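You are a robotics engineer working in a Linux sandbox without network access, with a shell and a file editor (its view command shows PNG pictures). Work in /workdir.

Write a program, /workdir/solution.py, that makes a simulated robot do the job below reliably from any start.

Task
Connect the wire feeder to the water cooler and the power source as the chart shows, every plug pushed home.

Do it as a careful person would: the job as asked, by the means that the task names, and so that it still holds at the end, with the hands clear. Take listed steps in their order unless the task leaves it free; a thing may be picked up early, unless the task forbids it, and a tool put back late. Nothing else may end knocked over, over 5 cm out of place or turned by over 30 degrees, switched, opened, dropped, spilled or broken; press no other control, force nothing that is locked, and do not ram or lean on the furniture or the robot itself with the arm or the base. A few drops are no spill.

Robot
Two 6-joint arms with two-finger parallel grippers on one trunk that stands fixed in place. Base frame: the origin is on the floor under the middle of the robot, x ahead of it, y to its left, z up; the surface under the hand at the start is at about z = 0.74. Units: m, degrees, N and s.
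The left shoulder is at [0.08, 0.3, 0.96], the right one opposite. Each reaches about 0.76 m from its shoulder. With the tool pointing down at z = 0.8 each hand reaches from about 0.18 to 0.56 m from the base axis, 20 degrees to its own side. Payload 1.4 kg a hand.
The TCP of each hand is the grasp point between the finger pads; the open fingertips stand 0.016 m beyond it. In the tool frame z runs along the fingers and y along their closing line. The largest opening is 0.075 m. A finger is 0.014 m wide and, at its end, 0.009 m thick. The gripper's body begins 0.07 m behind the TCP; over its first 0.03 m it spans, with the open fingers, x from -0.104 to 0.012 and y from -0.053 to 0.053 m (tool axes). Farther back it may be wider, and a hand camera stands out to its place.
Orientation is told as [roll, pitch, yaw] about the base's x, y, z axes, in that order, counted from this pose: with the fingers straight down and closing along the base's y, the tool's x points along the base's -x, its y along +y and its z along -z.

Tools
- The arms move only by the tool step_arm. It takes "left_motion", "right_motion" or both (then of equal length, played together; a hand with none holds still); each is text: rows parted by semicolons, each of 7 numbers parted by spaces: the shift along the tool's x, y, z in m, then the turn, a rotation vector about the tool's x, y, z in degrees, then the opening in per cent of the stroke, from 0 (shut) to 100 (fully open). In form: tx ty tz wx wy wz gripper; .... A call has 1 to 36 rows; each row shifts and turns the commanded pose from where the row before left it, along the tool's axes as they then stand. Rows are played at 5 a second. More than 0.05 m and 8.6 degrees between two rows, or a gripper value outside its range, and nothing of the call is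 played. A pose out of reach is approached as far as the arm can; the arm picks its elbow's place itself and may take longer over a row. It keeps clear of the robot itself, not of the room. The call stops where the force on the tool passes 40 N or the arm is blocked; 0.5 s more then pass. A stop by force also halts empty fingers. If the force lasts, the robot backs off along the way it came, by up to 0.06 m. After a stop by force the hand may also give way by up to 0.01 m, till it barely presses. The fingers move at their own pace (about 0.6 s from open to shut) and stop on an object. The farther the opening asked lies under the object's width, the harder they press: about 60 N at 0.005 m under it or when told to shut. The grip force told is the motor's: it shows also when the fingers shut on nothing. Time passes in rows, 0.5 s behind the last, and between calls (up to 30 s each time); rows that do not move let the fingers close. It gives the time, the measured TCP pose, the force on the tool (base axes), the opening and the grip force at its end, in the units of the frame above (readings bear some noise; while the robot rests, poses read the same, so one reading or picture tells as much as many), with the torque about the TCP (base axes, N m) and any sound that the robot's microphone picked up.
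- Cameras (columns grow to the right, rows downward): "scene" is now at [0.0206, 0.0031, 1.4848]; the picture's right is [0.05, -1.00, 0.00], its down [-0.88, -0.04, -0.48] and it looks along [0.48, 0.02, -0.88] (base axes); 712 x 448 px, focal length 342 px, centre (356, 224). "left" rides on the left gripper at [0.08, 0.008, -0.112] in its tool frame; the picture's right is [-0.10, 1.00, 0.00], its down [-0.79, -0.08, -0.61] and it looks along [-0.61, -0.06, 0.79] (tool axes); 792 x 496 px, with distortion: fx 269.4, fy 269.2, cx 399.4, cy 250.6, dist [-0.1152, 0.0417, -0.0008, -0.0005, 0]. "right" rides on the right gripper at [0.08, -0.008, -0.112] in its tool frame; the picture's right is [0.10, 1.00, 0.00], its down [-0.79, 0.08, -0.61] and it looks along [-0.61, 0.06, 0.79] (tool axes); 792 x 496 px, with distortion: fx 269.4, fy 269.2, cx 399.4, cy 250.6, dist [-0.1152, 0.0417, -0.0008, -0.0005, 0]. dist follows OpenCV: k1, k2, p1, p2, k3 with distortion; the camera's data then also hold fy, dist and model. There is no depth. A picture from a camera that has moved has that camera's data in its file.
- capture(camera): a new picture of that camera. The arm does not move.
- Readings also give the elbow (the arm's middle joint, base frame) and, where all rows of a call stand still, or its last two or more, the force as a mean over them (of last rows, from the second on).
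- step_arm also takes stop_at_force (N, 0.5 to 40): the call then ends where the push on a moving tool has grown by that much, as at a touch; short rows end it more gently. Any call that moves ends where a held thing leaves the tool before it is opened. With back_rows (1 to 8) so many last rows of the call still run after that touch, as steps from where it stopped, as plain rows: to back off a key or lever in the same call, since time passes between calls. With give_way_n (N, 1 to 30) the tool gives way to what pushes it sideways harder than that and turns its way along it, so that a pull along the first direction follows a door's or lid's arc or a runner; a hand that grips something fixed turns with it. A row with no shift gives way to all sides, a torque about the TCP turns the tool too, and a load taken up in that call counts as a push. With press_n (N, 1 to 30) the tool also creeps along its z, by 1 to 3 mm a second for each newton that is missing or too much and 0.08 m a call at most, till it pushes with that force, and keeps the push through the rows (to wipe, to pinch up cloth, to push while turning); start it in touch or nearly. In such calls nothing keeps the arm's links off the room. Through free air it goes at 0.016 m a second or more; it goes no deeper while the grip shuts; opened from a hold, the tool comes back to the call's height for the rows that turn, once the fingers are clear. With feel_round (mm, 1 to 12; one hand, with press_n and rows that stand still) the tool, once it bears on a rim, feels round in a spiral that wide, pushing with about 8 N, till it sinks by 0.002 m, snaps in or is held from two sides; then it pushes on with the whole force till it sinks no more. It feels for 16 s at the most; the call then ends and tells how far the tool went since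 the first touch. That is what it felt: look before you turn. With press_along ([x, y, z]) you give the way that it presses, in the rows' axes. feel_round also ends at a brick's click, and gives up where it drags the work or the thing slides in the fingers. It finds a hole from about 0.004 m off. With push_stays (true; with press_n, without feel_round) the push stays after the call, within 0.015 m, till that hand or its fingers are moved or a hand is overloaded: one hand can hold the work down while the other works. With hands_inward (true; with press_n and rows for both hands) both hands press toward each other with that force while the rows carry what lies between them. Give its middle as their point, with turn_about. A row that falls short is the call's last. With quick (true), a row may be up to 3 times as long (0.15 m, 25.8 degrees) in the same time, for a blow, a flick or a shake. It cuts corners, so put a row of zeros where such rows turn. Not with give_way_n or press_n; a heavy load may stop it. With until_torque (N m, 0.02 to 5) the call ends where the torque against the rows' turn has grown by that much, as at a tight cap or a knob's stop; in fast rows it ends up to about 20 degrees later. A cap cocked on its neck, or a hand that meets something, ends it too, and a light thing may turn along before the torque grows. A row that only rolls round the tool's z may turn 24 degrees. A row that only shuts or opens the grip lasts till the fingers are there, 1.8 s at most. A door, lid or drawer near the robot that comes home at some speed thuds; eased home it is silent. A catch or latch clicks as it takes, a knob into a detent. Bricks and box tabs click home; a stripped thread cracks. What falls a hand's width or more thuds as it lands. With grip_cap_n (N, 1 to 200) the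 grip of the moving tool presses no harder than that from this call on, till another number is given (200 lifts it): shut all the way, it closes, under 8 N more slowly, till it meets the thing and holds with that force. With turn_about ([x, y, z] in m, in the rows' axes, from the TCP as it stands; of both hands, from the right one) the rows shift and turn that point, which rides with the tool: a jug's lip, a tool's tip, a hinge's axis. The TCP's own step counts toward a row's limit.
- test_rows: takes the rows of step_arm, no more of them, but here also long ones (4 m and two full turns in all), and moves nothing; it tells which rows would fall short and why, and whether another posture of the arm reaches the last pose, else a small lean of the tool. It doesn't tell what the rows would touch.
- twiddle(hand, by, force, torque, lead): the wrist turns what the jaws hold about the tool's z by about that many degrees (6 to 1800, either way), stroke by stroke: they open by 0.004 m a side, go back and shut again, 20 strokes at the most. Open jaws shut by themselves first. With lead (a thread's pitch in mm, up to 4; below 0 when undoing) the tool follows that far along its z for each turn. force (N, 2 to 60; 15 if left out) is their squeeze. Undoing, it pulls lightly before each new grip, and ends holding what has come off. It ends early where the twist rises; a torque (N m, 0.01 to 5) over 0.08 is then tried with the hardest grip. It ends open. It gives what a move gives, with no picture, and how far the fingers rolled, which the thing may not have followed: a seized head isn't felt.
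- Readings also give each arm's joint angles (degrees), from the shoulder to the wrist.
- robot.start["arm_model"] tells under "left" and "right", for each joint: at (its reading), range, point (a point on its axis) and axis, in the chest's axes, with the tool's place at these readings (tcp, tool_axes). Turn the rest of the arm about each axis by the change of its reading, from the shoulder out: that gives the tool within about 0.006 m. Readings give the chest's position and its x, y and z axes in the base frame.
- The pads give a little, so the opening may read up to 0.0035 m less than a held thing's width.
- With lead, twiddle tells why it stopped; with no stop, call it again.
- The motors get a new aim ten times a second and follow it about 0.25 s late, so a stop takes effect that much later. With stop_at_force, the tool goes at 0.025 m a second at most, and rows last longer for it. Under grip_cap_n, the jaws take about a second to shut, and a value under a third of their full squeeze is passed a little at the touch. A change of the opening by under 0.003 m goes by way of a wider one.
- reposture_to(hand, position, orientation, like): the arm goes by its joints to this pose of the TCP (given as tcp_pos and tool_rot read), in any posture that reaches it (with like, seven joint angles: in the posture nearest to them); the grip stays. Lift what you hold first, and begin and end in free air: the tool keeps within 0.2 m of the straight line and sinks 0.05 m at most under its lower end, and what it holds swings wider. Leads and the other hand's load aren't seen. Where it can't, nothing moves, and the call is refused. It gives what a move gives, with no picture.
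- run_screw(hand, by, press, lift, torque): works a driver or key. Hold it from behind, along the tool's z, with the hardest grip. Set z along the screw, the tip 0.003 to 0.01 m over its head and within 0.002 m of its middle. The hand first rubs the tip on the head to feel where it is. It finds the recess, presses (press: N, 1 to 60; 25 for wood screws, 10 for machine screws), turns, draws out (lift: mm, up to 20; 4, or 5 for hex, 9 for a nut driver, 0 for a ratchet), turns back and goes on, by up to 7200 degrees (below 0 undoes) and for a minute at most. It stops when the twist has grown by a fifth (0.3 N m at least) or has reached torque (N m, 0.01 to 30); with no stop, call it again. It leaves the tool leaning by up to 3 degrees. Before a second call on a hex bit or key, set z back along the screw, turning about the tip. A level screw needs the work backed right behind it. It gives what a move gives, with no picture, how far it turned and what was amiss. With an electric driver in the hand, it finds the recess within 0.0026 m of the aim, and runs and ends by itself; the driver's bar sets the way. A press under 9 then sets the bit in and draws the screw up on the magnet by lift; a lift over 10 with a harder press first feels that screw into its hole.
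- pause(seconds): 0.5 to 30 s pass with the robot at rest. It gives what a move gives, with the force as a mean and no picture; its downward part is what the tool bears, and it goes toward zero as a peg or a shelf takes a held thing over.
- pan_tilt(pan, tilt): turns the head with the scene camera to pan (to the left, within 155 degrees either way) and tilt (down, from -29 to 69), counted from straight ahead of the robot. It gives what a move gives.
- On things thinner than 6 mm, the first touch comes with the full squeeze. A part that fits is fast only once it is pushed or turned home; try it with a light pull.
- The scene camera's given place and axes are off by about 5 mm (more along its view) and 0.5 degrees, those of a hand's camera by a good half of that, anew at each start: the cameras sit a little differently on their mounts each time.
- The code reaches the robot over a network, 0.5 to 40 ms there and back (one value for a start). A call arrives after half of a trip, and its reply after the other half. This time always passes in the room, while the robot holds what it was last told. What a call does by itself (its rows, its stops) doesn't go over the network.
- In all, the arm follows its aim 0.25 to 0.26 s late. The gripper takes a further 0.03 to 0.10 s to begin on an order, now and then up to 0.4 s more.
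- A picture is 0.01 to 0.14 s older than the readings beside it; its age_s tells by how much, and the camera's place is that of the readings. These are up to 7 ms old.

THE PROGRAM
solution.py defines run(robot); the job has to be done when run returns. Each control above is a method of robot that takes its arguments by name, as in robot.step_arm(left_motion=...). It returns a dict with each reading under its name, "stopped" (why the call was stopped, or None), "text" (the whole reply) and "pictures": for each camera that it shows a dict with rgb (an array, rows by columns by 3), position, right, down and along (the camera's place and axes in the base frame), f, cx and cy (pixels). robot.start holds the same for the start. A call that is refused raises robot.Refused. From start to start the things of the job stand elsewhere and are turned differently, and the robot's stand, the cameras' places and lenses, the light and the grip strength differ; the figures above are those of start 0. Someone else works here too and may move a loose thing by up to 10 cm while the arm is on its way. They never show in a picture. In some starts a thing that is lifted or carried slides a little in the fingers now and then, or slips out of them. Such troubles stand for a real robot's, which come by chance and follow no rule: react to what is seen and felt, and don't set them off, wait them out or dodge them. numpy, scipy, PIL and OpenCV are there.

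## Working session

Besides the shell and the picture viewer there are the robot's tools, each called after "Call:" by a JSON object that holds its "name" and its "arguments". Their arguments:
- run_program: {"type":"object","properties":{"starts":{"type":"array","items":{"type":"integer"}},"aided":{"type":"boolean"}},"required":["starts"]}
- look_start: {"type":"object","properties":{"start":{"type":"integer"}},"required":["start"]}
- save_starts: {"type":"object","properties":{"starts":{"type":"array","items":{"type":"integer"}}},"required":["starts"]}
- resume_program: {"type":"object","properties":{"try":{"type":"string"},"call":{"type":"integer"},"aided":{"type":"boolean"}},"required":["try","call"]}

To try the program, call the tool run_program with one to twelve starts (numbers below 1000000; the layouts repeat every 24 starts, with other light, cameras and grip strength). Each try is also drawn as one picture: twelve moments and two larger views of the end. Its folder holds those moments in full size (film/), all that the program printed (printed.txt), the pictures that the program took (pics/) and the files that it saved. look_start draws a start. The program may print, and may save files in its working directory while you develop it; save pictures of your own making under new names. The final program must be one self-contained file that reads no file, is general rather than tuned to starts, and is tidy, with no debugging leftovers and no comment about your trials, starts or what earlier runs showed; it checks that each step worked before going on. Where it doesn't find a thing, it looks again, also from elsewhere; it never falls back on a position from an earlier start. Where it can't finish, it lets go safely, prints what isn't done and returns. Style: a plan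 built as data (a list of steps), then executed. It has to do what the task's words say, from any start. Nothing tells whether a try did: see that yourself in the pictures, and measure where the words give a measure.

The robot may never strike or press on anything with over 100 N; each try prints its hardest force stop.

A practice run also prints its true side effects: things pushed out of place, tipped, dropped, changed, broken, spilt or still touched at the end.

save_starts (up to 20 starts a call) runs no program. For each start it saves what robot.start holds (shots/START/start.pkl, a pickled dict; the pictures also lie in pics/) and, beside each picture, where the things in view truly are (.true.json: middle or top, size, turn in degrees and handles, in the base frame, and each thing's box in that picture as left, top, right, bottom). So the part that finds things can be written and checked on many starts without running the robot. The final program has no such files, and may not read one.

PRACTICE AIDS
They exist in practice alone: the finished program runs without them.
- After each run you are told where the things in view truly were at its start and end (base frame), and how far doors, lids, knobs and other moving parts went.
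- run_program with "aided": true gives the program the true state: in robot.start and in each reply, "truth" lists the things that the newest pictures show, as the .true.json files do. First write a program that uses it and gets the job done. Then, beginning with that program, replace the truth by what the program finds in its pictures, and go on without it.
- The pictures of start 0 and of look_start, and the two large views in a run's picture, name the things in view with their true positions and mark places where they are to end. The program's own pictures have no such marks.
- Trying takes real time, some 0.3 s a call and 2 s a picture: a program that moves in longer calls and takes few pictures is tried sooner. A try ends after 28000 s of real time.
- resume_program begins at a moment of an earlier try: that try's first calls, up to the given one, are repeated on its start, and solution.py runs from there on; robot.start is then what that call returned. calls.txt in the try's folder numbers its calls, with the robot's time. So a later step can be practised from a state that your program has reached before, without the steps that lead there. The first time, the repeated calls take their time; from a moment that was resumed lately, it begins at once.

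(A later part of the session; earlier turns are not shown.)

```bash
cd /workdir; cut -c1-175 runs/015_start1/log.txt | awk '!/tip/ || 1' | head -150
```

```text
[0 0s] look scene True [0.8  0.71 0.47]
[10 19s] order ['blue', 'green', 'red', 'grey', 'black'] arms ['left', 'right'] mounted {'right', 'left'}
[10 19s] == blue 0 real 53
[11 19s] hold blue left feeder at [ 0.439 -0.119] hd -87 s 0.053 lean 47 roll 15 m -9.2 match 0.37 truth-est [0.  0.6 0. ] yaw -4.8 tilt 90
[13 32s] aimed [1.3 2.6] -0.5 truth-est [-1.3 -1.9  0. ] yaw -4.3 tilt 90
[16 36s] shut 0.0161 F [-0.9  1.6  2.9] tool err [ 1.1 -0.3  0.2] [ 0.6 -0.9 -0. ]
[19 41s] in hand [-1.3  0.  -1.2] seen [0. 0. 0.] [0. 0. 0.] truth-est [1.7 0.9 0.5] yaw 17.9 tilt 95 op 0.0161
[19 41s] push roll 0
[20 43s]    tip [-16.5   3.6  -0.6] [0.6 0.5 0.7] F [ 0.7 -0.6  1.3]
[21 44s]    tip [-6.8  0.7  2.1] [ 0.1 -0.1  0. ] F [-0.3  0.8  0.6]
[22 45s]    tip [-6.8  0.   0.4] [ 0.1 -0.1  0. ] F [-0.4  0.1  1.1]
[23 46s]    tip [ 4.4  0.9 -4. ] [ 0.8  1.8 -0.5] F [-6.6  1.9  2.8]
[24 48s]    tip [ 5.6  0.8 -3.1] [ 0.3  0.5 -0.3] F [-5.8  0.5  2.9]
[25 49s]    tip [ 7.   0.7 -2.2] [ 0.1  0.6 -0.2] F [-13.    2.4   1.3]
[26 51s]    tip [ 9.   0.7 -1.5] [ 0.1  0.7 -0.2] F [-17.3   2.2   1.6]
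[27 52s]    tip [10.1  0.7 -0.8] [ 0.2  0.8 -0. ] F [-14.9  -0.    2.1]
[28 53s]    tip [12.1  0.4  0.4] [-0.   0.5 -0. ] F [-23.8   3.5  -2.1]
[29 55s]    tip [11.8  1.1 -1.5] [ 0.1  1.1 -0.3] F [-24.    1.7   2.7]
[30 56s]    tip [14.   0.9 -0.2] [-0.1  0.8  0. ] F [-20.7   0.9   0.1]
[31 61s]    tip [ 7.1 -1.5 -0.8] [-0.5  0.6 -0.6] F [4.  0.2 1.4]
[32 62s]    tip [ 1.6 -2.4 -0.7] [-0.2 -0.1 -0.3] F [ 6.2 -0.9  1.2]
[33 63s]    tip [-6.  -1.4  1.8] [-0.4  0.1 -0.1] F [ 1.2 -1.6 -2.4]
[34 64s]    tip [-6.8 -0.4  2.8] [-0.1  0.1 -0.2] F [ 2.3 -0.6 -1.1]
[35 65s]    tip [-7.4  0.4  4.4] [-0.3  0.  -0. ] F [ 2.6 -2.3 -3.6]
[36 66s]    tip [-6.6  0.1  4.5] [-0.  -0.1  0.2] F [-1.1  1.4  0.5]
[37 67s]    tip [ 5.3  1.1 -0.4] [ 0.8  1.1 -0.2] F [-7.7  1.   3.7]
[38 69s]    tip [7.  1.1 0.4] [ 0.6  0.3 -0.1] F [-9.3  0.4  3.3]
[39 70s]    tip [9.1 1.4 1.2] [ 0.5  0.1 -0.2] F [-13.   -0.1   0.8]
[40 72s]    tip [12.7  0.8  2.4] [ 0.1  0.1 -0.1] F [-12.3  -0.9  -1.8]
[41 73s]    | heard: snap
[41 73s]    tip [15.   1.1  3.5] [ 0.2  0.3 -0.1] F [-17.2   0.5  -2.7]
[42 75s]    tip [11.5  0.8  0.7] [ 0.2  0.8 -0.6] F [-0.5 -0.2 -2.2]
[45 80s] == blue 1 real 176
[46 80s] hold blue left cooler at [0.333 0.459] hd 83 s 0.053 lean 47 roll 0 m 14.6 match 0.62 truth-est [-0.1  2.4  0. ] yaw 0.4 tilt 90
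[48 85s] look left False drift [0. 0. 0.] [0. 0. 0.] [ 0.3  0.9  0.6 -3.9  1.6 -1.9]
[48 85s] aimed [-3.6  4.5] 2.0 truth-est [ 3.4 -3.1  0. ] yaw -1.6 tilt 90
[51 90s] shut 0.016 F [-0.9 -1.1  5.7] tool err [ 0.6 -1.6 -0.3] [-0.3 -0.4 -0.1]
[54 94s] in hand [-0.6  0.  -0.1] seen [0. 0. 0.] [0. 0. 0.] truth-est [ 3.1  0.9 -0.7] yaw 10.9 tilt 90 op 0.0161
[54 94s] push roll 0
[55 95s]    tip [-15.1  -1.1  -0.3] [0.1 0.3 0.1] F [-2.1  0.8  1.3]
[56 96s]    tip [-6.5  0.8  1.3] [-0.1 -0.4 -0.1] F [-2.8  0.5  0. ]
[57 97s]    tip [-6.6 -0.2  1.3] [ 0.1 -0.2 -0. ] F [-1.   1.8 -0.8]
[58 99s]    tip [ 3.4  1.4 -3.5] [0.3 2.  0.1] F [-10.1   0.8   5.6]
[59 100s]    tip [-8.3  1.2 -0.5] [0.2 0.7 0.1] F [ 2.1  0.1 -1.6]
[60 100s]    tip [-6.9 -0.4  4.9] [-0.1 -0.4  0.1] F [ 0.4  0.5 -2.1]
[61 102s]    tip [ 2.9  1.1 -2.9] [0.2 2.4 0.1] F [-7.3  0.4  3.1]
[62 103s]    tip [-5.7 -0.5  3.2] [ 0.2  0.4 -0.2] F [ 3.2  1.2 -2.3]
[63 104s]    tip [-7.5 -1.2 -0.2] [-0.  -0.1 -0.1] F [0.2 0.2 0.6]
[64 105s]    tip [-7.1  0.1 -2.4] [-0.1 -0.1 -0. ] F [-2.1 -0.   0.5]
[65 106s]    tip [ 2.1  1.3 -8.6] [0.  1.8 0.2] F [-8.6  0.5  4.9]
[66 107s]    tip [-7.6  1.1 -2.3] [-0.  -0.1  0. ] F [ 1.3  0.  -2.8]
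[67 108s]    tip [-7.1  1.7  2.1] [-0.1 -0.2  0.1] F [ 0.3 -0.3 -2. ]
[68 109s]    tip [-6.5  2.7  2.1] [-0.   0.4  0. ] F [-1.4 -0.1  0. ]
[69 110s]    tip [-7.3  1.8  2.6] [ 0.1 -0.2 -0.1] F [ 1.5  0.9 -0.5]
[70 111s]    tip [ 1.1  2.9 -6.7] [-0.2  2.6  0.1] F [-11.7  -0.4   5.3]
[71 112s]    tip [-7.   3.1  0.7] [-0.2  0.5  0.1] F [ 1.3  0.7 -1.8]
[72 113s]    tip [-7.2 -2.7  2.4] [ 0. -0.  0.] F [ 1.4 -0.4 -2.1]
[73 115s]    tip [ 0.  -0.3 -8.1] [0.5 2.9 0.5] F [-7.4  0.9  2.1]
[74 116s]    tip [-7.2 -1.   1.3] [0.3 0.1 0.3] F [ 1.9  1.1 -1.2]
[74 116s] !! The blue lead: the plug did not go in
[81 126s] hold blue left cooler at [0.335 0.457] hd 83 s 0.053 lean 47 roll 0 m 14.5 match 0.61 truth-est [1.2 2.9 0. ] yaw 0.9 tilt 90
[83 131s] look left False drift [-0. -0.  0.] [0. 0. 0.] [ 0.4  0.9  0.5 -3.8  1.6 -1.8]
[83 131s] aimed [-1.   5.3] -0.9 truth-est [ 2.2 -2.   0. ] yaw 1.8 tilt 90
[86 136s] shut 0.0161 F [-0.8 -1.3  5.1] tool err [ 1.  -0.4 -0.1] [ 0.2 -0.5  0.3]
[89 140s] in hand [-1.1  0.  -0.4] seen [0. 0. 0.] [0. 0. 0.] truth-est [ 3.7  0.8 -0.8] yaw -1.5 tilt 90 op 0.0158
[89 140s] push roll 0
[90 142s]    tip [-13.2  -0.2  -0.5] [ 0.  -0.2 -0.2] F [-1.9  0.1  0.5]
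[91 142s]    tip [-6.  -0.1  1.6] [-0.1 -0.1 -0. ] F [-1.6  0.3  0.3]
[92 143s]    tip [-7.3  0.5  1. ] [-0.1 -0.   0.1] F [ 0.8 -1.  -0.3]
[93 145s]    tip [ 3.1  1.2 -2.2] [0.  1.5 0.2] F [-10.9   0.5   5.9]
[94 146s]    tip [ 4.   0.5 -1.7] [-0.1  0.4 -0.1] F [-0.7  1.1 -3.2]
[95 148s]    tip [ 4.9  0.9 -0.7] [-0.2  0.1  0.1] F [-2.6  0.1 -3.9]
[96 149s]    tip [6.3 0.6 1.2] [-0.1  0.1  0.1] F [-8.6  1.9 -9. ]
[97 151s]    tip [8.5 1.1 2.5] [-0.2  0.1  0.3] F [-12.8  -0.3  -7. ]
[98 152s]    | heard: snap
[98 152s]    tip [12.9  1.8  7.4] [-0.4 -0.6  0.2] F [-14.4  -0.   -9.5]
[99 154s]    tip [8.3 1.6 4.4] [-0.3  1.2 -0. ] F [-0.4  0.3 -1. ]
[102 159s] == green 2 real 343
[103 159s] hold green right power at [ 0.351 -0.356] hd -92 s 0.053 lean 47 roll 0 m 6.1 match 0.81 truth-est [0.5 1.4 0. ] yaw -1.8 tilt 90
[105 165s] aimed [-1.7  0.2] 0.1 truth-est [2.2 1.1 0. ] yaw -1.9 tilt 90
[108 170s] shut 0.016 F [0.6 0.1 3.2] tool err [-0.4 -0.1 -0.4] [-0.2 -0.2  0. ]
[111 174s] in hand [0.4 0.  0.2] seen [0. 0. 0.] [0. 0. 0.] truth-est [ 2.6 -0.3 -0.6] yaw -58.3 tilt 90 op 0.016
[111 174s] push roll 0
[112 176s]    tip [-14.9   0.4  -1.3] [-0.1  0.4  0.1] F [-1.7 -0.5  2.2]
[113 177s]    tip [-6.5  0.9  1.1] [-0.3 -0.5  0.2] F [-2.1  0.7 -0.3]
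[114 178s]    tip [-5.4 -0.3  1.6] [ 0.1 -0.4 -0. ] F [ 0.5  0.1 -1.2]
[115 178s]    tip [-6.7  0.4  1.2] [0.1 0.2 0.1] F [ 0.9 -0.  -0.9]
[116 180s]    tip [ 6.2 -0.6 -0.1] [-0.2  0.9 -0.1] F [-5.  -0.6  2.4]
[117 182s]    tip [ 7.9 -0.7  1.1] [ 0.1  0.3 -0.2] F [-4.   0.6 -1.3]
[118 183s]    tip [10.3 -0.4  2. ] [ 0.1  0.3 -0.1] F [-10.2  -1.   -2.1]
[119 185s]    tip [11.9 -0.2  3.3] [0.2 0.3 0. ] F [-14.3  -1.7  -3.4]
[120 186s]    tip [13.7 -0.2  5.3] [ 0.2  0.1 -0.2] F [-15.8  -0.2  -5.5]
[121 188s]    tip [16.5 -0.3  7.7] [ 0.3  0.1 -0.2] F [-13.4   0.   -8. ]
[122 189s]    tip [16.2 -0.5  6.1] [-0.2  1.1 -0. ] F [-18.5  -0.2  -1.4]
[123 191s]    | heard: snap
[123 191s]    tip [18.2 -0.4  7.5] [ 0.   0.6 -0.2] F [-19.5  -0.4  -4.5]
[124 193s]    tip [12.8 -0.1  5. ] [-0.1  1.1  0.3] F [ 1.8 -0.  -5. ]
[127 197s] == green 3 real 416
[128 197s] hold green right feeder at [0.339 0.129] hd 76 s 0.053 lean 47 roll 0 m 5.1 match 0.36 truth-est [1.3 1.1 0. ] yaw -13.8 tilt 87
[130 203s] aimed [-8.4  1.2] -1.5 truth-est [9.7 0.8 0. ] yaw -12.2 tilt 87
[133 208s] shut 0.0075 F [ 0.8 -0.7  7.3] tool err [18.  -6.9 14.4] [ 0.7 -4.8 -2.4]
[133 208s] !! The green lead: the fingers did not close on it alone
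[137 220s] hold green right feeder at [0.357 0.122] hd 71 s 0.053 lean 47 roll 0 m 10.8 match 0.56 truth-est [0.4 1.4 0. ] yaw -11.2 tilt 87
[139 226s] BLIND [0. 0.] 0.0 truth-est [0.4 1.4 0. ] yaw -11.2 tilt 87
[142 231s] shut 0.0157 F [-0.6 -0.4  3.4] tool err [ 6.5 -4.1  4.6] [ 0.4 -2.  -0.7]
[145 235s] in hand [-6.9  0.  -6.1] seen [0. 0. 0.] [0. 0. 0.] truth-est [ 0.2  1.4 -0.8] yaw -9.2 tilt 88 op 0.0157
[145 235s] push roll 0
[146 237s]    tip [-11.4   9.1   8.8] [ 3.4 -0.7  0.8] F [-3.5  8.8  2.2]
[147 238s]    tip [-6.4  3.8  3. ] [ 1.6 -0.5 -0. ] F [-2.2 12.3  1.1]
[148 238s]    tip [-5.9  2.2  1.4] [ 0.4 -0.1 -0. ] F [-3.5 11.3  1.9]
[149 239s]    tip [-6.2  1.2  2. ] [ 0.5 -0.2  0.1] F [-0.1 13.8  1. ]
[150 241s]    tip [ 4.9 -1.2 -1.5] [-0.2  0.9  0.1] F [-7.4 13.1  2.3]
[151 242s]    tip [ 6.3 -0.2 -0. ] [ 0.4 -0.3  0.3] F [-4.1 16.3 -0.6]
[152 244s]    tip [9.5 0.8 0.4] [ 0.2 -0.6  0.7] F [-8.8 12.  -2.1]
[153 245s]    tip [12.9  1.1  1.1] [-0.6 -0.6  0.9] F [-15.7  10.5  -2.4]
[154 246s]    | heard: snap
[154 246s]    tip [17.4  1.7  2.5] [-1.  -1.   1.4] F [-13.5  12.3  -4. ]
[155 248s]    tip [13.9  0.  -0.2] [-0.9  0.3  1. ] F [-1.1 14.4  0.7]
[158 253s] == red 4 real 565
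[159 253s] hold red right cooler at [0.341 0.249] hd 88 s 0.053 lean 47 roll 0 m 7.9 match 0.77 truth-est [-0.1  1.4  0. ] yaw 0.9 tilt 90
[161 262s] aimed [-0.4  0.8] -0.3 truth-est [0.3 0.7 0. ] yaw 1.2 tilt 90
[164 267s] shut 0.016 F [1.3 1.1 3. ] tool err [ 3.3 -0.3  1.2] [-0.1 -1.  -0.2]
[167 271s] in hand [-3.4  0.  -2. ] seen [0. 0. 0.] [0. 0. 0.] truth-est [-0.6 -0.3 -0.1] yaw -0.2 tilt 90 op 0.016
[167 271s] push roll 45
[168 273s]    tip [-12.9   3.9   0.7] [ 0.2 -0.2 -0.1] F [-4.1 -1.8  3.9]
[169 274s]    tip [-8.2  2.8 -0.1] [ 0.7 -0.1 -0. ] F [-2.2 -0.   2. ]
[170 275s]    tip [-6.2  2.9  0.9] [0.6 0.2 0.2] F [-0.7  0.1  0.9]
[171 276s]    tip [-7.2  1.8  1. ] [0.4 0.  0.3] F [ 1.1  1.2 -1.8]
[172 277s]    tip [ 5.3 -0.9 -0.9] [-0.6  0.9  0.2] F [-6.4 -1.1  4.5]
[173 279s]    tip [ 7.8 -0.4  0.4] [-0.2  0.2 -0.1] F [-5.2  0.7  0.5]
[174 280s]    tip [11.2 -1.1  1.5] [ 0.1 -0.1 -0.1] F [-8.1  0.4 -1.5]
[175 281s]    tip [15.2 -1.   3.3] [ 0.2  0.1 -0. ] F [-10.    0.9  -4.5]
[176 283s]    tip [18.1 -1.5  4.2] [ 0.3  0.4 -0.1] F [-14.6   1.2  -4.7]
[177 284s]    tip [20.9 -0.1  5.7] [0.4 0.6 0.3] F [-13.   -0.3 -10. ]
[178 286s]    | heard: snap
[178 286s]    tip [20.6 -2.3  4.1] [0.2 1.2 0.1] F [-15.    1.3  -4. ]
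[179 288s]    tip [13.3 -0.3  0.2] [0.5 1.8 0.5] F [ 3.6  3.2 -6.9]
[182 294s] == red 5 real 673
[183 294s] hold red left MOVE at [0.401 0.203] hd 25 s 0.140 lean 40 roll 0 m -24.4 match 0.00 truth-est [-35.6 -14.9  51.5] yaw -1.0 tilt 89
[183 294s]    to left MOVE at [0.341 0.323] hd 25 s 0.140 lean 40 roll 0 m -24.4 match 0.00
[185 301s] aimed [  0.  -14.1] 8.7 
[188 306s] shut 0.007 F [-7.7 -2.2 19. ] tool err [ 5.9 -7.   5.6] [ 0.9 -2.4 -1.5]
[190 308s]    | stopped in row 3 (left hand): the force on the tool passed its limit at 51 N (the readings are from after the stop); the
[190 308s] !! Clearing the hands: the left arm stopped: stopped in row 3 (left hand): the force on the tool passed its limit at 51 N (the readings are from after the stop); th
[191 310s]    | stopped in row 4 (left hand): the force on the tool passed its limit at 51 N (the readings are from after the stop); the
[191 310s] !! Clearing the hands: the left arm stopped: stopped in row 4 (left hand): the force on the tool passed its limit at 51 N (the readings are from after the stop); th
[192 311s]    | stopped in row 3 (left hand): the force on the tool passed its limit at 55 N (the readings are from after the stop); the
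[192 311s] !! Clearing the hands: the left arm stopped: stopped in row 3 (left hand): the force on the tool passed its limit at 55 N (the readings are from after the stop); th
[193 312s]    | heard: pop
[198 318s] hold red left feeder at [0.34  0.382] hd 28 s 0.053 lean 47 roll 0 m 14.8 match 0.75 truth-est [-2.   0.5  0. ] yaw 0.5 tilt 90
```

```bash
cd /workdir; ls; wc -l src/*.py dev/*.py; cat src/p1_model.py src/p2_view.py
```

```text
dev
pics
runs
shots
solution.py
src
start0
   296 src/p1_model.py
   189 src/p2_view.py
   235 src/p3_calib.py
   228 src/p4_leads.py
   165 src/p5_motion.py
   133 src/p6_holds.py
   342 src/p7_job.py
    46 dev/ba0.py
     4 dev/build.py
    41 dev/c1.py
    26 dev/c2.py
    10 dev/c3.py
    35 dev/c4.py
    25 dev/cam.py
    39 dev/e1.py
     9 dev/e10.py
    21 dev/e2.py
    26 dev/e3.py
    31 dev/e4.py
    65 dev/e5.py
    25 dev/e6.py
    23 dev/e7.py
    19 dev/e8.py
     8 dev/e9.py
    15 dev/f0.py
    35 dev/f1.py
    22 dev/f2.py
    17 dev/f3.py
    42 dev/f4.py
    19 dev/grid.py
   109 dev/harness.py
    23 dev/kin.py
  1588 dev/sol.py
    19 dev/t1.py
    13 dev/t2.py
    17 dev/t3.py
    16 dev/t4.py
    22 dev/t5.py
    97 dev/trk.py
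    59 dev/xl.py
    10 dev/zoom.py
  4164 total
"""Connect the wire feeder to the water cooler and the power source as the chart shows.

The job is a list of steps (see make_plan), one for each plug. Lengths are in metres and angles in
radians. The arms' readings are some degrees off, so every picture of the machines' front panels
also refines a calibration, and all planning is done in the calibrated frame.
"""
from dataclasses import dataclass, field, replace

import cv2
import numpy as np
from scipy.sparse.csgraph import dijkstra
from scipy.spatial.transform import Rotation

MM = 1e-3
DEG = np.pi / 180
UP = np.array([0.0, 0.0, 1.0])

# ------------------------------------------------------------------------------ the things

TABLE = 0.74
SOCKET_ROW = TABLE + 0.055
WALL = 0.32  # from the middle of the cooler to the bench's left end

# The chart: each lead joins two sockets, which are ringed in its colour.
CHART = {
    "blue": (("feeder", "IN"), ("cooler", "OUT")),
    "red": (("feeder", "OUT"), ("cooler", "IN")),
    "green": (("feeder", "GAS"), ("power", "GAS")),
    "black": (("feeder", "PLUS"), ("power", "PLUS")),
    "grey": (("feeder", "CTRL"), ("power", "CTRL")),
}


@dataclass
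class Design:
    """A machine. Places on its front panel are in mm: to the right of its middle, and above its
    lower row of sockets."""
    width: float
    depth: float
    top: float
    paint: str
    sockets: dict
    screws: tuple
    band: tuple
    prints: tuple = ()
    knobs: tuple = ()


MACHINES = {
    "cooler": Design(0.17, 0.24, 0.94, "blue", {"blue": (-40, 0), "red": (40, 0)},
                     screws=(72, -33, 99.5), band=(-78, 78, 111, 137),
                     prints=tuple((-56, 56, v - 2.3, v + 2.3) for v in (56, 65, 74.2, 83.3, 92.3))),
    "feeder": Design(0.29, 0.27, 0.94, "",
                     {"blue": (-110, 0), "red": (-55, 60), "green": (0, 0), "grey": (55, 60),
                      "black": (110, 0)},
                     screws=(131, -33, 99), band=(-136.5, 136.5, 110, 136.5)),
    "power": Design(0.20, 0.30, 0.96, "red", {"green": (-62, 0), "grey": (0, 60), "black": (62, 0)},
                    screws=(86, -33, 118), band=(-92, 92, 127.7, 155),
                    prints=((-75.6, -31.4, 95.3, 116.4),), knobs=((56, 103),)),
}
RING_RADIUS = 19.3 * MM


@dataclass
class Lead:
    """A lead and how its plugs are held. The parts of a plug run from its tip backward, each as
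    (start, end, radius at the start, radius at the end, look) in mm; the last is the cable."""
    parts: tuple
    radius: float
    pin: float
    hold_at: float
    lean: float

    @property
    def length(self):
        return self.parts[-1][0] * MM

    @property
    def cable_radius(self):
        return self.parts[-1][2] * MM

    @property
    def look(self):
        return self.parts[-1][4]


def hose(colour):
    return Lead(((0, 14, 3.5, 3.5, "brass"), (14, 23, 8.3, 8.3, "brass"), (23, 56, 9, 9, colour),
                 (56, 68, 4.5, 4.5, colour)), 9 * MM, 14 * MM, 53 * MM, 47 * DEG)


LEADS = {
    "blue": hose("blue"),
    "red": hose("red"),
    "green": hose("green"),
    "grey": Lead(((0, 14, 8.5, 8.5, "neutral"), (14, 46, 11.7, 11.7, "light"), (46, 62, 8.5, 6, "dark"),
                  (62, 74, 4.5, 4.5, "light")), 12 * MM, 14 * MM, 50 * MM, 48.5 * DEG),
    "black": Lead(((0, 20, 6, 6, "brass"), (20, 64, 12.5, 12.5, "dark"), (64, 82, 9.7, 6.5, "dark"),
                   (82, 94, 5, 5, "dark")), 13 * MM, 20 * MM, 62 * MM, 46 * DEG),
}
CABLE_LENGTH = 0.444

# ------------------------------------------------------------------------------ geometry


def unit(v):
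    return v / np.linalg.norm(v, axis=-1, keepdims=True)


def spin(axis, angle):
    """Rotation matrices about one coordinate axis."""
    angle = np.asarray(angle, float)
    i, j = (axis + 1) % 3, (axis + 2) % 3
    m = np.zeros(angle.shape + (3, 3))
    m[..., axis, axis] = 1
    m[..., i, i] = m[..., j, j] = np.cos(angle)
    m[..., j, i] = np.sin(angle)
    m[..., i, j] = -np.sin(angle)
    return m


def turn(vector):
    return Rotation.from_rotvec(vector).as_matrix()


def turn_vector(matrix):
    return Rotation.from_matrix(matrix).as_rotvec()


def apply(axes, v):
    return (axes @ np.asarray(v, float)[..., None])[..., 0]


def grid(*ranges):
    """All combinations of the given values, one to a row."""
    return np.stack(np.meshgrid(*ranges, indexing="ij"), -1).reshape(-1, len(ranges))


@dataclass
class Pose:
    """A place and three axes (the matrix's columns), or an array of them."""
    at: np.ndarray
    axes: np.ndarray

    def __post_init__(self):
        if self.at.shape != self.axes.shape[:-1]:
            shape = np.broadcast_shapes(self.at.shape, self.axes.shape[:-1])
            self.at, self.axes = np.broadcast_to(self.at, shape), np.broadcast_to(self.axes, shape + (3,))

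    def __matmul__(self, other):
        return Pose(self.at + apply(self.axes, other.at), self.axes @ other.axes)

    def __getitem__(self, index):
        return Pose(self.at[index], self.axes[index])

    def inverse(self):
        back = np.swapaxes(self.axes, -1, -2)
        return Pose(-apply(back, self.at), back)

    def points(self, local):
        return self.at[..., None, :] + np.asarray(local, float) @ np.swapaxes(self.axes, -1, -2)

    def moved(self, shift):
        return Pose(self.at + shift, self.axes)

    def nudged(self, twist):
        """Shifted and turned by six numbers in its own axes."""
        return self @ Pose(np.asarray(twist, float)[..., :3], turn(np.asarray(twist, float)[..., 3:]))

    def toward(self, other, share):
        share = np.asarray(share, float)[..., None]
        return Pose(self.at + share * (other.at - self.at),
                    self.axes @ turn(share * turn_vector(self.axes.T @ other.axes)))

    @property
    def ahead(self):
        return self.axes[..., 0]

    @property
    def heading(self):
        return np.arctan2(self.axes[..., 1, 0], self.axes[..., 0, 0])


def level(x, y, z, heading):
    x, y, z, heading = np.broadcast_arrays(x, y, z, heading)
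    return Pose(np.stack([x, y, z], -1).astype(float), spin(2, heading))


def on_panel(places):
    """Panel places (mm) in the panel's frame, whose x points into the machine."""
    places = np.asarray(places, float) * MM
    return np.stack([0 * places[..., 0], -places[..., 0], places[..., 1]], -1)


def tool_axes(heading, lean, roll=0.0):
    """Fingers down, leaning toward the heading and rolled about it; the jaws close across it."""
    return spin(2, heading) @ spin(0, roll) @ spin(1, np.pi - np.asarray(lean, float))


@dataclass
class Box:
    pose: Pose
    low: tuple
    high: tuple

    def distance(self, points):
        middle, half = np.add(self.high, self.low) / 2, np.subtract(self.high, self.low) / 2
        out = np.abs((points - self.pose.at) @ self.pose.axes - middle) - half
        return np.linalg.norm(np.maximum(out, 0), axis=-1) + np.minimum(out.max(-1), 0)

    def hit_by(self, origin, rays):
        """How far each ray goes before it enters the box (infinite if it misses)."""
        origin = (origin - self.pose.at) @ self.pose.axes
        rays = rays @ self.pose.axes + 1e-9
        a, b = (self.low - origin) / rays, (self.high - origin) / rays
        enter, leave = np.minimum(a, b).max(-1), np.maximum(a, b).min(-1)
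        return np.where((enter < leave) & (enter > 0), enter, np.inf)


# ------------------------------------------------------------------------------ the robot

SIDES = {"left": 1, "right": -1}
STROKE = 0.075
UPPER_ARM, FOREARM, FOREARM_BEND, WRIST_LINK = 0.26405, 0.25224, 13.76 * DEG, 0.0741
WRIST_TO_TCP = np.array([0.0441, 0.0, 0.1662])
JOINT_RANGE = np.array([[-140, 140], [-88, 118], [2, 175], [-88, 88], [2, 178], [-118, 118]]) * DEG
JOINT_STIFFNESS = np.array([400, 400, 400, 20, 20, 20])
BASE = level(0, 0, 0, 0)
TRUNK = (Box(BASE, (-0.09, -0.44, 0.805), (0.16, 0.44, 0.862)),
         Box(BASE, (-0.12, -0.12, 0.0), (0.10, 0.12, 0.81)),
         Box(BASE, (-0.12, -0.05, 0.86), (0.03, 0.05, 1.40)))
SHOULDERS = tuple(Box(level(0.06, 0.3 * way, 0.86, 0), (-0.05, -0.05, 0), (0.06, 0.05, 0.1)) for way in (-1, 1))

# Balls (x, y, z, radius in mm, tool frame) that fill one finger, from its pad, and the gripper.
FINGER_BALLS = MM * np.array([
    (0, 4, 11, 7), (-2, 7, -10, 9), (-22, 6, -10, 8), (-4, 12, -36, 12), (-28, 12, -36, 12),
    (-50, 8, -34, 9), (-1, 17, -56, 9), (-45, 17, -56, 9), (-70, 8, -47, 8), (-93, 5, -56, 8),
    (-93, 18, -56, 8)])
GRIPPER_BALLS = MM * np.array(
    [(x, y, -74, 11) for x in (-6, -35, -64, -92) for y in (-43, -15, 15, 43)]
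    + [(-88, 0, -92, 16), (-44, 0, -105, 30), (-44, 0, -140, 30), (-44, 0, -175, 30),
       (20, 0, -118, 8), (50, 0, -118, 8), (85, 0, -118, 16)])
WRIST_BALLS = MM * np.array(
    [(x, 22 * np.cos(a), 22 * np.sin(a), 16) for x in (-60, -88) for a in np.arange(6) * np.pi / 3]
    + [(-45, 0, -40, 22), (0, -15, -74, 36), (0, 15, -74, 36)])


def skeleton(side, q):
    """The shoulder, the forearm's frame at the elbow, the wrist's frame and the tool."""
    q1, q2, q3, q4, q5, q6 = np.moveaxis(np.asarray(q, float), -1, 0)
    plane = spin(2, -q1)
    shoulder = np.array([0.06, 0.3 * SIDES[side], 0.96]) + 0.02 * plane[..., 0]
    elbow = Pose(shoulder + UPPER_ARM * (plane @ spin(1, q2))[..., 2], plane @ spin(1, q2 + q3))
    wrist_axes = plane @ spin(1, q2 + q3 + q4)
    wrist = Pose(elbow.at + FOREARM * (plane @ spin(1, q2 + q3 - FOREARM_BEND))[..., 2]
                 + WRIST_LINK * wrist_axes[..., 2], wrist_axes)
    axes = wrist_axes @ spin(0, np.pi / 2 - q5) @ spin(2, -q6)
    return shoulder, elbow, wrist, Pose(wrist.at + axes @ WRIST_TO_TCP, axes)


def forward(side, q):
    return skeleton(side, q)[-1]


def backward(side, tool):
    """The joint angles for a tool pose, elbow up; not-a-number where it is too far away."""
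    wrist = tool.at - tool.axes @ WRIST_TO_TCP - [0.06, 0.3 * SIDES[side], 0.96]
    azimuth = np.arctan2(wrist[..., 1], wrist[..., 0])
    m = spin(2, -azimuth) @ tool.axes
    pitch = np.arctan2(m[..., 0, 2], m[..., 2, 2]) % (2 * np.pi)
    out = np.hypot(wrist[..., 0], wrist[..., 1]) - 0.02 - WRIST_LINK * np.sin(pitch)
    up = wrist[..., 2] - WRIST_LINK * np.cos(pitch)
    with np.errstate(invalid="ignore"):
        bend = np.arccos((out ** 2 + up ** 2 - UPPER_ARM ** 2 - FOREARM ** 2) / (2 * UPPER_ARM * FOREARM))
    q2 = np.arctan2(out, up) - np.arctan2(FOREARM * np.sin(bend), UPPER_ARM + FOREARM * np.cos(bend))
    q3 = bend + FOREARM_BEND
    return np.stack([-azimuth, q2, q3, pitch - q2 - q3, np.pi / 2 + np.arcsin(np.clip(m[..., 1, 2], -1, 1)),
                     -np.arctan2(m[..., 1, 0], m[..., 1, 1])], -1)


def hand_balls(opening):
    finger = FINGER_BALLS + [0, opening / 2, 0, 0]
    return np.vstack([finger, finger * [1, -1, 1, 1], GRIPPER_BALLS])


def arm_balls(side, q, opening):
    """Centres and radii of balls that fill an arm: the hand's first, the upper arm's last."""
    shoulder, elbow, wrist, tool = skeleton(side, q)
    hand = hand_balls(opening)
    forearm = [(-0.06, 0, z) for z in (0.2, 0.15, 0.1, 0.05)] + [(-0.02, 0, 0)]
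    upper = shoulder[..., None, :] + np.array([[0.8], [0.6], [0.4], [0.2]]) * (elbow.at - shoulder)[..., None, :]
    centres = [tool.points(hand[:, :3]), wrist.points(WRIST_BALLS[:, :3]), elbow.points(forearm), upper]
    radii = [hand[:, 3], WRIST_BALLS[:, 3], [0.035, 0.035, 0.038, 0.055, 0.068], [0.04] * 4]
    return np.concatenate(centres, -2), np.concatenate(radii)


# ------------------------------------------------------------------------------ pictures

# Corners (mm, tool frame, from the pad) of the two convex pieces of a finger, and of the gripper.
FINGER_PIECES = MM * np.array([
    [(-7, 0, 14), (6, 0, 15), (6, 3, 15), (-7, 3, 14), (-26, 0, -14), (7, 0, -14), (7, 7, -14), (-26, 7, -14)],
    [(-26, 0, -14), (7, 0, -14), (7, 7, -14), (-26, 7, -14), (-55, 0, -56), (9, 0, -56), (9, 26, -56), (-55, 26, -56)]])
GRIPPER_PIECES = MM * np.array([grid((-60, 8), (-46, 46), (-86, -66)), grid((-75, -14), (-32, 32), (-170, -84))])
FINGER_OUTLINE = MM * np.array([(-38.5, 0, -32), (-7, 0, 13.8), (6, 0, 14.6), (6, 2.7, 14.6), (7, 6.9, -13.6),
                                (7.5, 18.2, -42)])
RANDOM = np.random.default_rng(0)


def sample(image, uv):
    uv = np.asarray(uv, np.float32)
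    flat = uv.reshape(-1, 2)
    rows = np.resize(flat, (-(-len(flat) // 1024), 1024, 2))
    out = cv2.remap(image, rows, None, cv2.INTER_LINEAR, borderMode=cv2.BORDER_REPLICATE)
    return out.reshape((-1,) + image.shape[2:])[:len(flat)].reshape(uv.shape[:-1] + image.shape[2:])


def ramp(value, low, high):
    return np.clip((value - low) / (high - low), 0, 1)


def smooth(image, reach):
    small = cv2.resize(image, None, fx=0.25, fy=0.25, interpolation=cv2.INTER_AREA)
    return cv2.resize(cv2.GaussianBlur(small, (0, 0), reach / 4), image.shape[::-1])


def fill_hull(mask, uv, value=1):
    hull = cv2.convexHull(np.rint(np.clip(uv, -4000, 4000) * 16).astype(np.int32))
    cv2.fillConvexPoly(mask, hull, value, cv2.LINE_8, 4)


class View:
    """A picture with its camera's lens and pose (x right, y down, z along the view)."""

    def __init__(self, camera, picture):
        self.camera = camera
        self.rgb = np.asarray(picture["rgb"], np.float32)
        self.size = np.array(self.rgb.shape[1::-1])
        self.focal = np.array([picture["f"], picture.get("fy", picture["f"])])
        self.centre = np.array([picture["cx"], picture["cy"]]) - 0.5
        self.lens = np.array(picture.get("dist", np.zeros(5)), float)
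        axes = np.array([picture["right"], picture["down"], picture["along"]], float).T
        self.read = self.pose = Pose(np.array(picture["position"], float), Rotation.from_matrix(axes).as_matrix())
        self.shade = cv2.GaussianBlur(np.log(self.rgb.min(2) + 25), (0, 0), 0.7)
        self.robot = np.zeros(self.rgb.shape[:2], np.uint8)
        self.looks = {}

    def pixels(self, local):
        """Where points given in the camera's frame fall, and whether that is inside the picture."""
        flat = local[..., :2] / np.maximum(local[..., 2:], 0.005)
        r2 = np.minimum((flat ** 2).sum(-1, keepdims=True), 5)
        k1, k2, p1, p2 = self.lens[:4]
        skew = np.array([p2, p1])
        bent = flat * (1 + k1 * r2 + k2 * r2 ** 2 + 2 * (flat @ skew)[..., None]) + skew * r2
        uv = bent * self.focal + self.centre
        return uv, (local[..., 2] > 0.02) & (uv > 2).all(-1) & (uv < self.size - 3).all(-1)

    def project(self, points):
        return self.pixels((points - self.pose.at) @ self.pose.axes)

    def rays_at(self, uv):
        matrix = np.array([[self.focal[0], 0, self.centre[0]], [0, self.focal[1], self.centre[1]], [0, 0, 1]])
        flat = cv2.undistortPoints(np.asarray(uv, float).reshape(-1, 1, 2), matrix, self.lens).reshape(uv.shape)
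        return np.concatenate([flat, np.ones_like(flat[..., :1])], -1) @ self.pose.axes.T

    def rays(self, step):
        """The direction of every step-th pixel's ray."""
        return self.rays_at(np.dstack(np.meshgrid(*((np.arange(n // step) + 0.5) * step - 0.5 for n in self.size))))

    def enlarged(self, small):
        return cv2.resize(small.astype(np.uint8), tuple(int(n) for n in self.size), interpolation=cv2.INTER_NEAREST)

    def mark_hand(self, mount, opening):
        """Marks the pixels that the camera's own gripper covers."""
        finger = FINGER_PIECES + [0, opening / 2, 0]
        for piece in [*finger, *(finger * [1, -1, 1]), *GRIPPER_PIECES]:
            fill_hull(self.robot, self.pixels((piece - mount.at) @ mount.axes)[0])

    def mark_balls(self, centres, radii):
        local = (centres - self.pose.at) @ self.pose.axes
        for uv, depth, radius in zip(self.pixels(local)[0], local[:, 2], radii):
            if depth > 0.05 and np.abs(uv).max() < 2000:
                cv2.circle(self.robot, (int(uv[0]), int(uv[1])), int(self.focal[0] * radius / depth), 1, -1)

    def mark_trunk(self):
        rays = self.rays(2)
        self.robot |= self.enlarged(np.any([box.hit_by(self.pose.at, rays) < np.inf for box in TRUNK[:2]], 0))

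    def classify(self):
        """For each look a map from 0 to 1, judged against the colour of the wooden bench."""
        logs = np.log(cv2.GaussianBlur(self.rgb, (0, 0), 0.6) + 10)
        tint = np.dstack([logs[..., 0] - logs[..., 1], logs[..., 2] - logs[..., 1], logs[..., 1]])
        rays = self.rays(4)
        ground = self.pose.at + rays * ((TABLE - self.pose.at[2]) / np.minimum(rays[..., 2:], -1e-3))
        near = (np.hypot(ground[..., 0] - 0.3, ground[..., 1]) < 0.55) & (self.robot[2::4, 2::4] == 0)
        bench = tint[2::4, 2::4][near if near.sum() > 200 else self.robot[2::4, 2::4] == 0]
        wood = np.array([0.17, -0.28, 5.0])
        for width in (0.15, 0.1, 0.06):
            close = np.hypot(*(bench - wood)[:, :2].T) < width
            if close.sum() > 20:
                wood = np.median(bench[close], 0)
        red, blue, bright = np.moveaxis(tint - wood.astype(np.float32), -1, 0)
        woody = ramp(np.hypot(red, blue), 0.17, 0.08)
        reach = self.focal[0] * (0.025 if self.camera == "scene" else 0.06)
        bright = bright - smooth(bright * woody ** 4, reach) / (smooth(woody ** 4, reach) + 0.01)
        speck = cv2.getStructuringElement(cv2.MORPH_ELLIPSE, (5, 5))
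        bluish = ramp(blue - 0.5 * red, 0.38, 0.72) * ramp(red, -0.1, -0.25)
        colourless = ramp(np.hypot(red + 0.1, blue - 0.15), 0.3, 0.2) * ramp(cv2.dilate(bluish, speck), 0.7, 0.3)
        neutral = colourless * ramp(blue - red - 0.25 * np.minimum(bright + 0.2, 0), 0.07, 0.22)
        dark = cv2.morphologyEx(ramp(bright, -0.05, -0.3) * neutral, cv2.MORPH_CLOSE, speck)
        self.looks = {
            "red": ramp(red, 0.2, 0.6) * ramp(blue, -0.45, -0.2),
            "green": ramp(red + 0.5 * blue, -0.2, -0.55) * ramp(red, -0.2, -0.45) * ramp(blue, 0.2, 0.0),
            "blue": bluish,
            "brass": ramp(blue, -0.08, -0.3) * ramp(np.abs(red), 0.45, 0.25),
            "light": neutral * (1 - dark),
            "dark": neutral * dark,
            "neutral": neutral,
            "wood": woody * ramp(bright, -0.9, -0.55),
        }
        contrast = self.shade - smooth(self.shade, reach)
        self.looks.update(paper=ramp(contrast, -0.05, 0.2), ink=ramp(contrast, -0.05, -0.4))

    def evidence(self, hidden, doubt):
        """For each look, a map that is positive where a pixel has it and 0 where it is hidden."""
        return {look: np.where(hidden, np.float32(0), share - doubt) for look, share in self.looks.items()}


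def climb(score, starts, spread, rounds=7, keep=12, brood=25):
    """Searches for the highest score, from many starts and then ever closer round the best."""
    crowd = np.atleast_2d(starts)
    for shrink in 0.65 ** np.arange(rounds):
        best = crowd[np.argsort(-score(crowd))[:keep]]
        young = np.repeat(best, brood * keep // len(best), 0)
        crowd = np.vstack([best, young + shrink * RANDOM.normal(size=young.shape) * spread])
    marks = score(crowd)
    return crowd[np.argmax(marks)], marks.max()


def outline(corners, step):
    """Points along a line through the corners, each with a second one a little farther on."""
    points = []
    for a, b in zip(corners[:-1], corners[1:]):
        count = max(1, round(np.linalg.norm(b - a) / step))
        at = a + (np.arange(count)[:, None] + 0.5) / count * (b - a)
        points.append(np.stack([at, at + 0.01 * step * unit(b - a)], 1))
    return np.vstack(points)


def edge_normals(view, edges):
    """The edges' pixels, the normals from their dark side to their bright side, and which are in view."""
    uv, inside = view.pixels(edges)
    along = unit(uv[:, 1] - uv[:, 0] + 1e-12)
    return uv[:, 0], np.stack([-along[:, 1], along[:, 0]], -1), inside[:, 0]


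def fit_edges(view, edges_at, information, x, spans, hidden=None):
    """Finds the x that lays the model edges_at(x) on the picture's edges; x's prior is about zero.

    Returns x, the information on it, and the numbers of edge points that match and that are in view.
    """
    for span in spans:
        uv, normal, usable = edge_normals(view, edges_at(x))
        if hidden is not None:
            usable &= sample(hidden, uv) == 0
        offsets = np.arange(-span - 1, span + 1.01, 0.5)
        profile = sample(view.shade, uv[:, None] + normal[:, None] * offsets[:, None])
        rise, offsets = profile[:, 2:] - profile[:, :-2], offsets[2:-2]
        peak = np.argmax(rise[:, 1:-1] * np.exp(-0.5 * (offsets / span) ** 2), 1)
        before, top, after = (rise[np.arange(len(uv)), peak + k] for k in range(3))
        found = usable & (top > 0.04) & (top >= before) & (top >= after)
        shift = offsets[peak] + 0.25 * (before - after) / np.minimum(before - 2 * top + after, -1e-6)

        def misfit(at):
            return (((view.pixels(edges_at(at)[:, 0])[0] - uv) * normal).sum(1) - shift)[found]

        error = misfit(x)
        slope = np.stack([(misfit(x + 1e-5 * e) - error) / 1e-5 for e in np.eye(len(x))], 1)
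        for _ in range(4):
            weight = 0.5 / (1 + (error / (0.4 * span)) ** 2) ** 2
            total = information + slope.T @ (slope * weight[:, None])
            step = np.linalg.solve(total, -slope.T @ (weight * error) - information @ x)
            x, error = x + step, error + slope @ step
    return x, total, int((np.abs(error) < 0.9).sum()), int(usable.sum())
```

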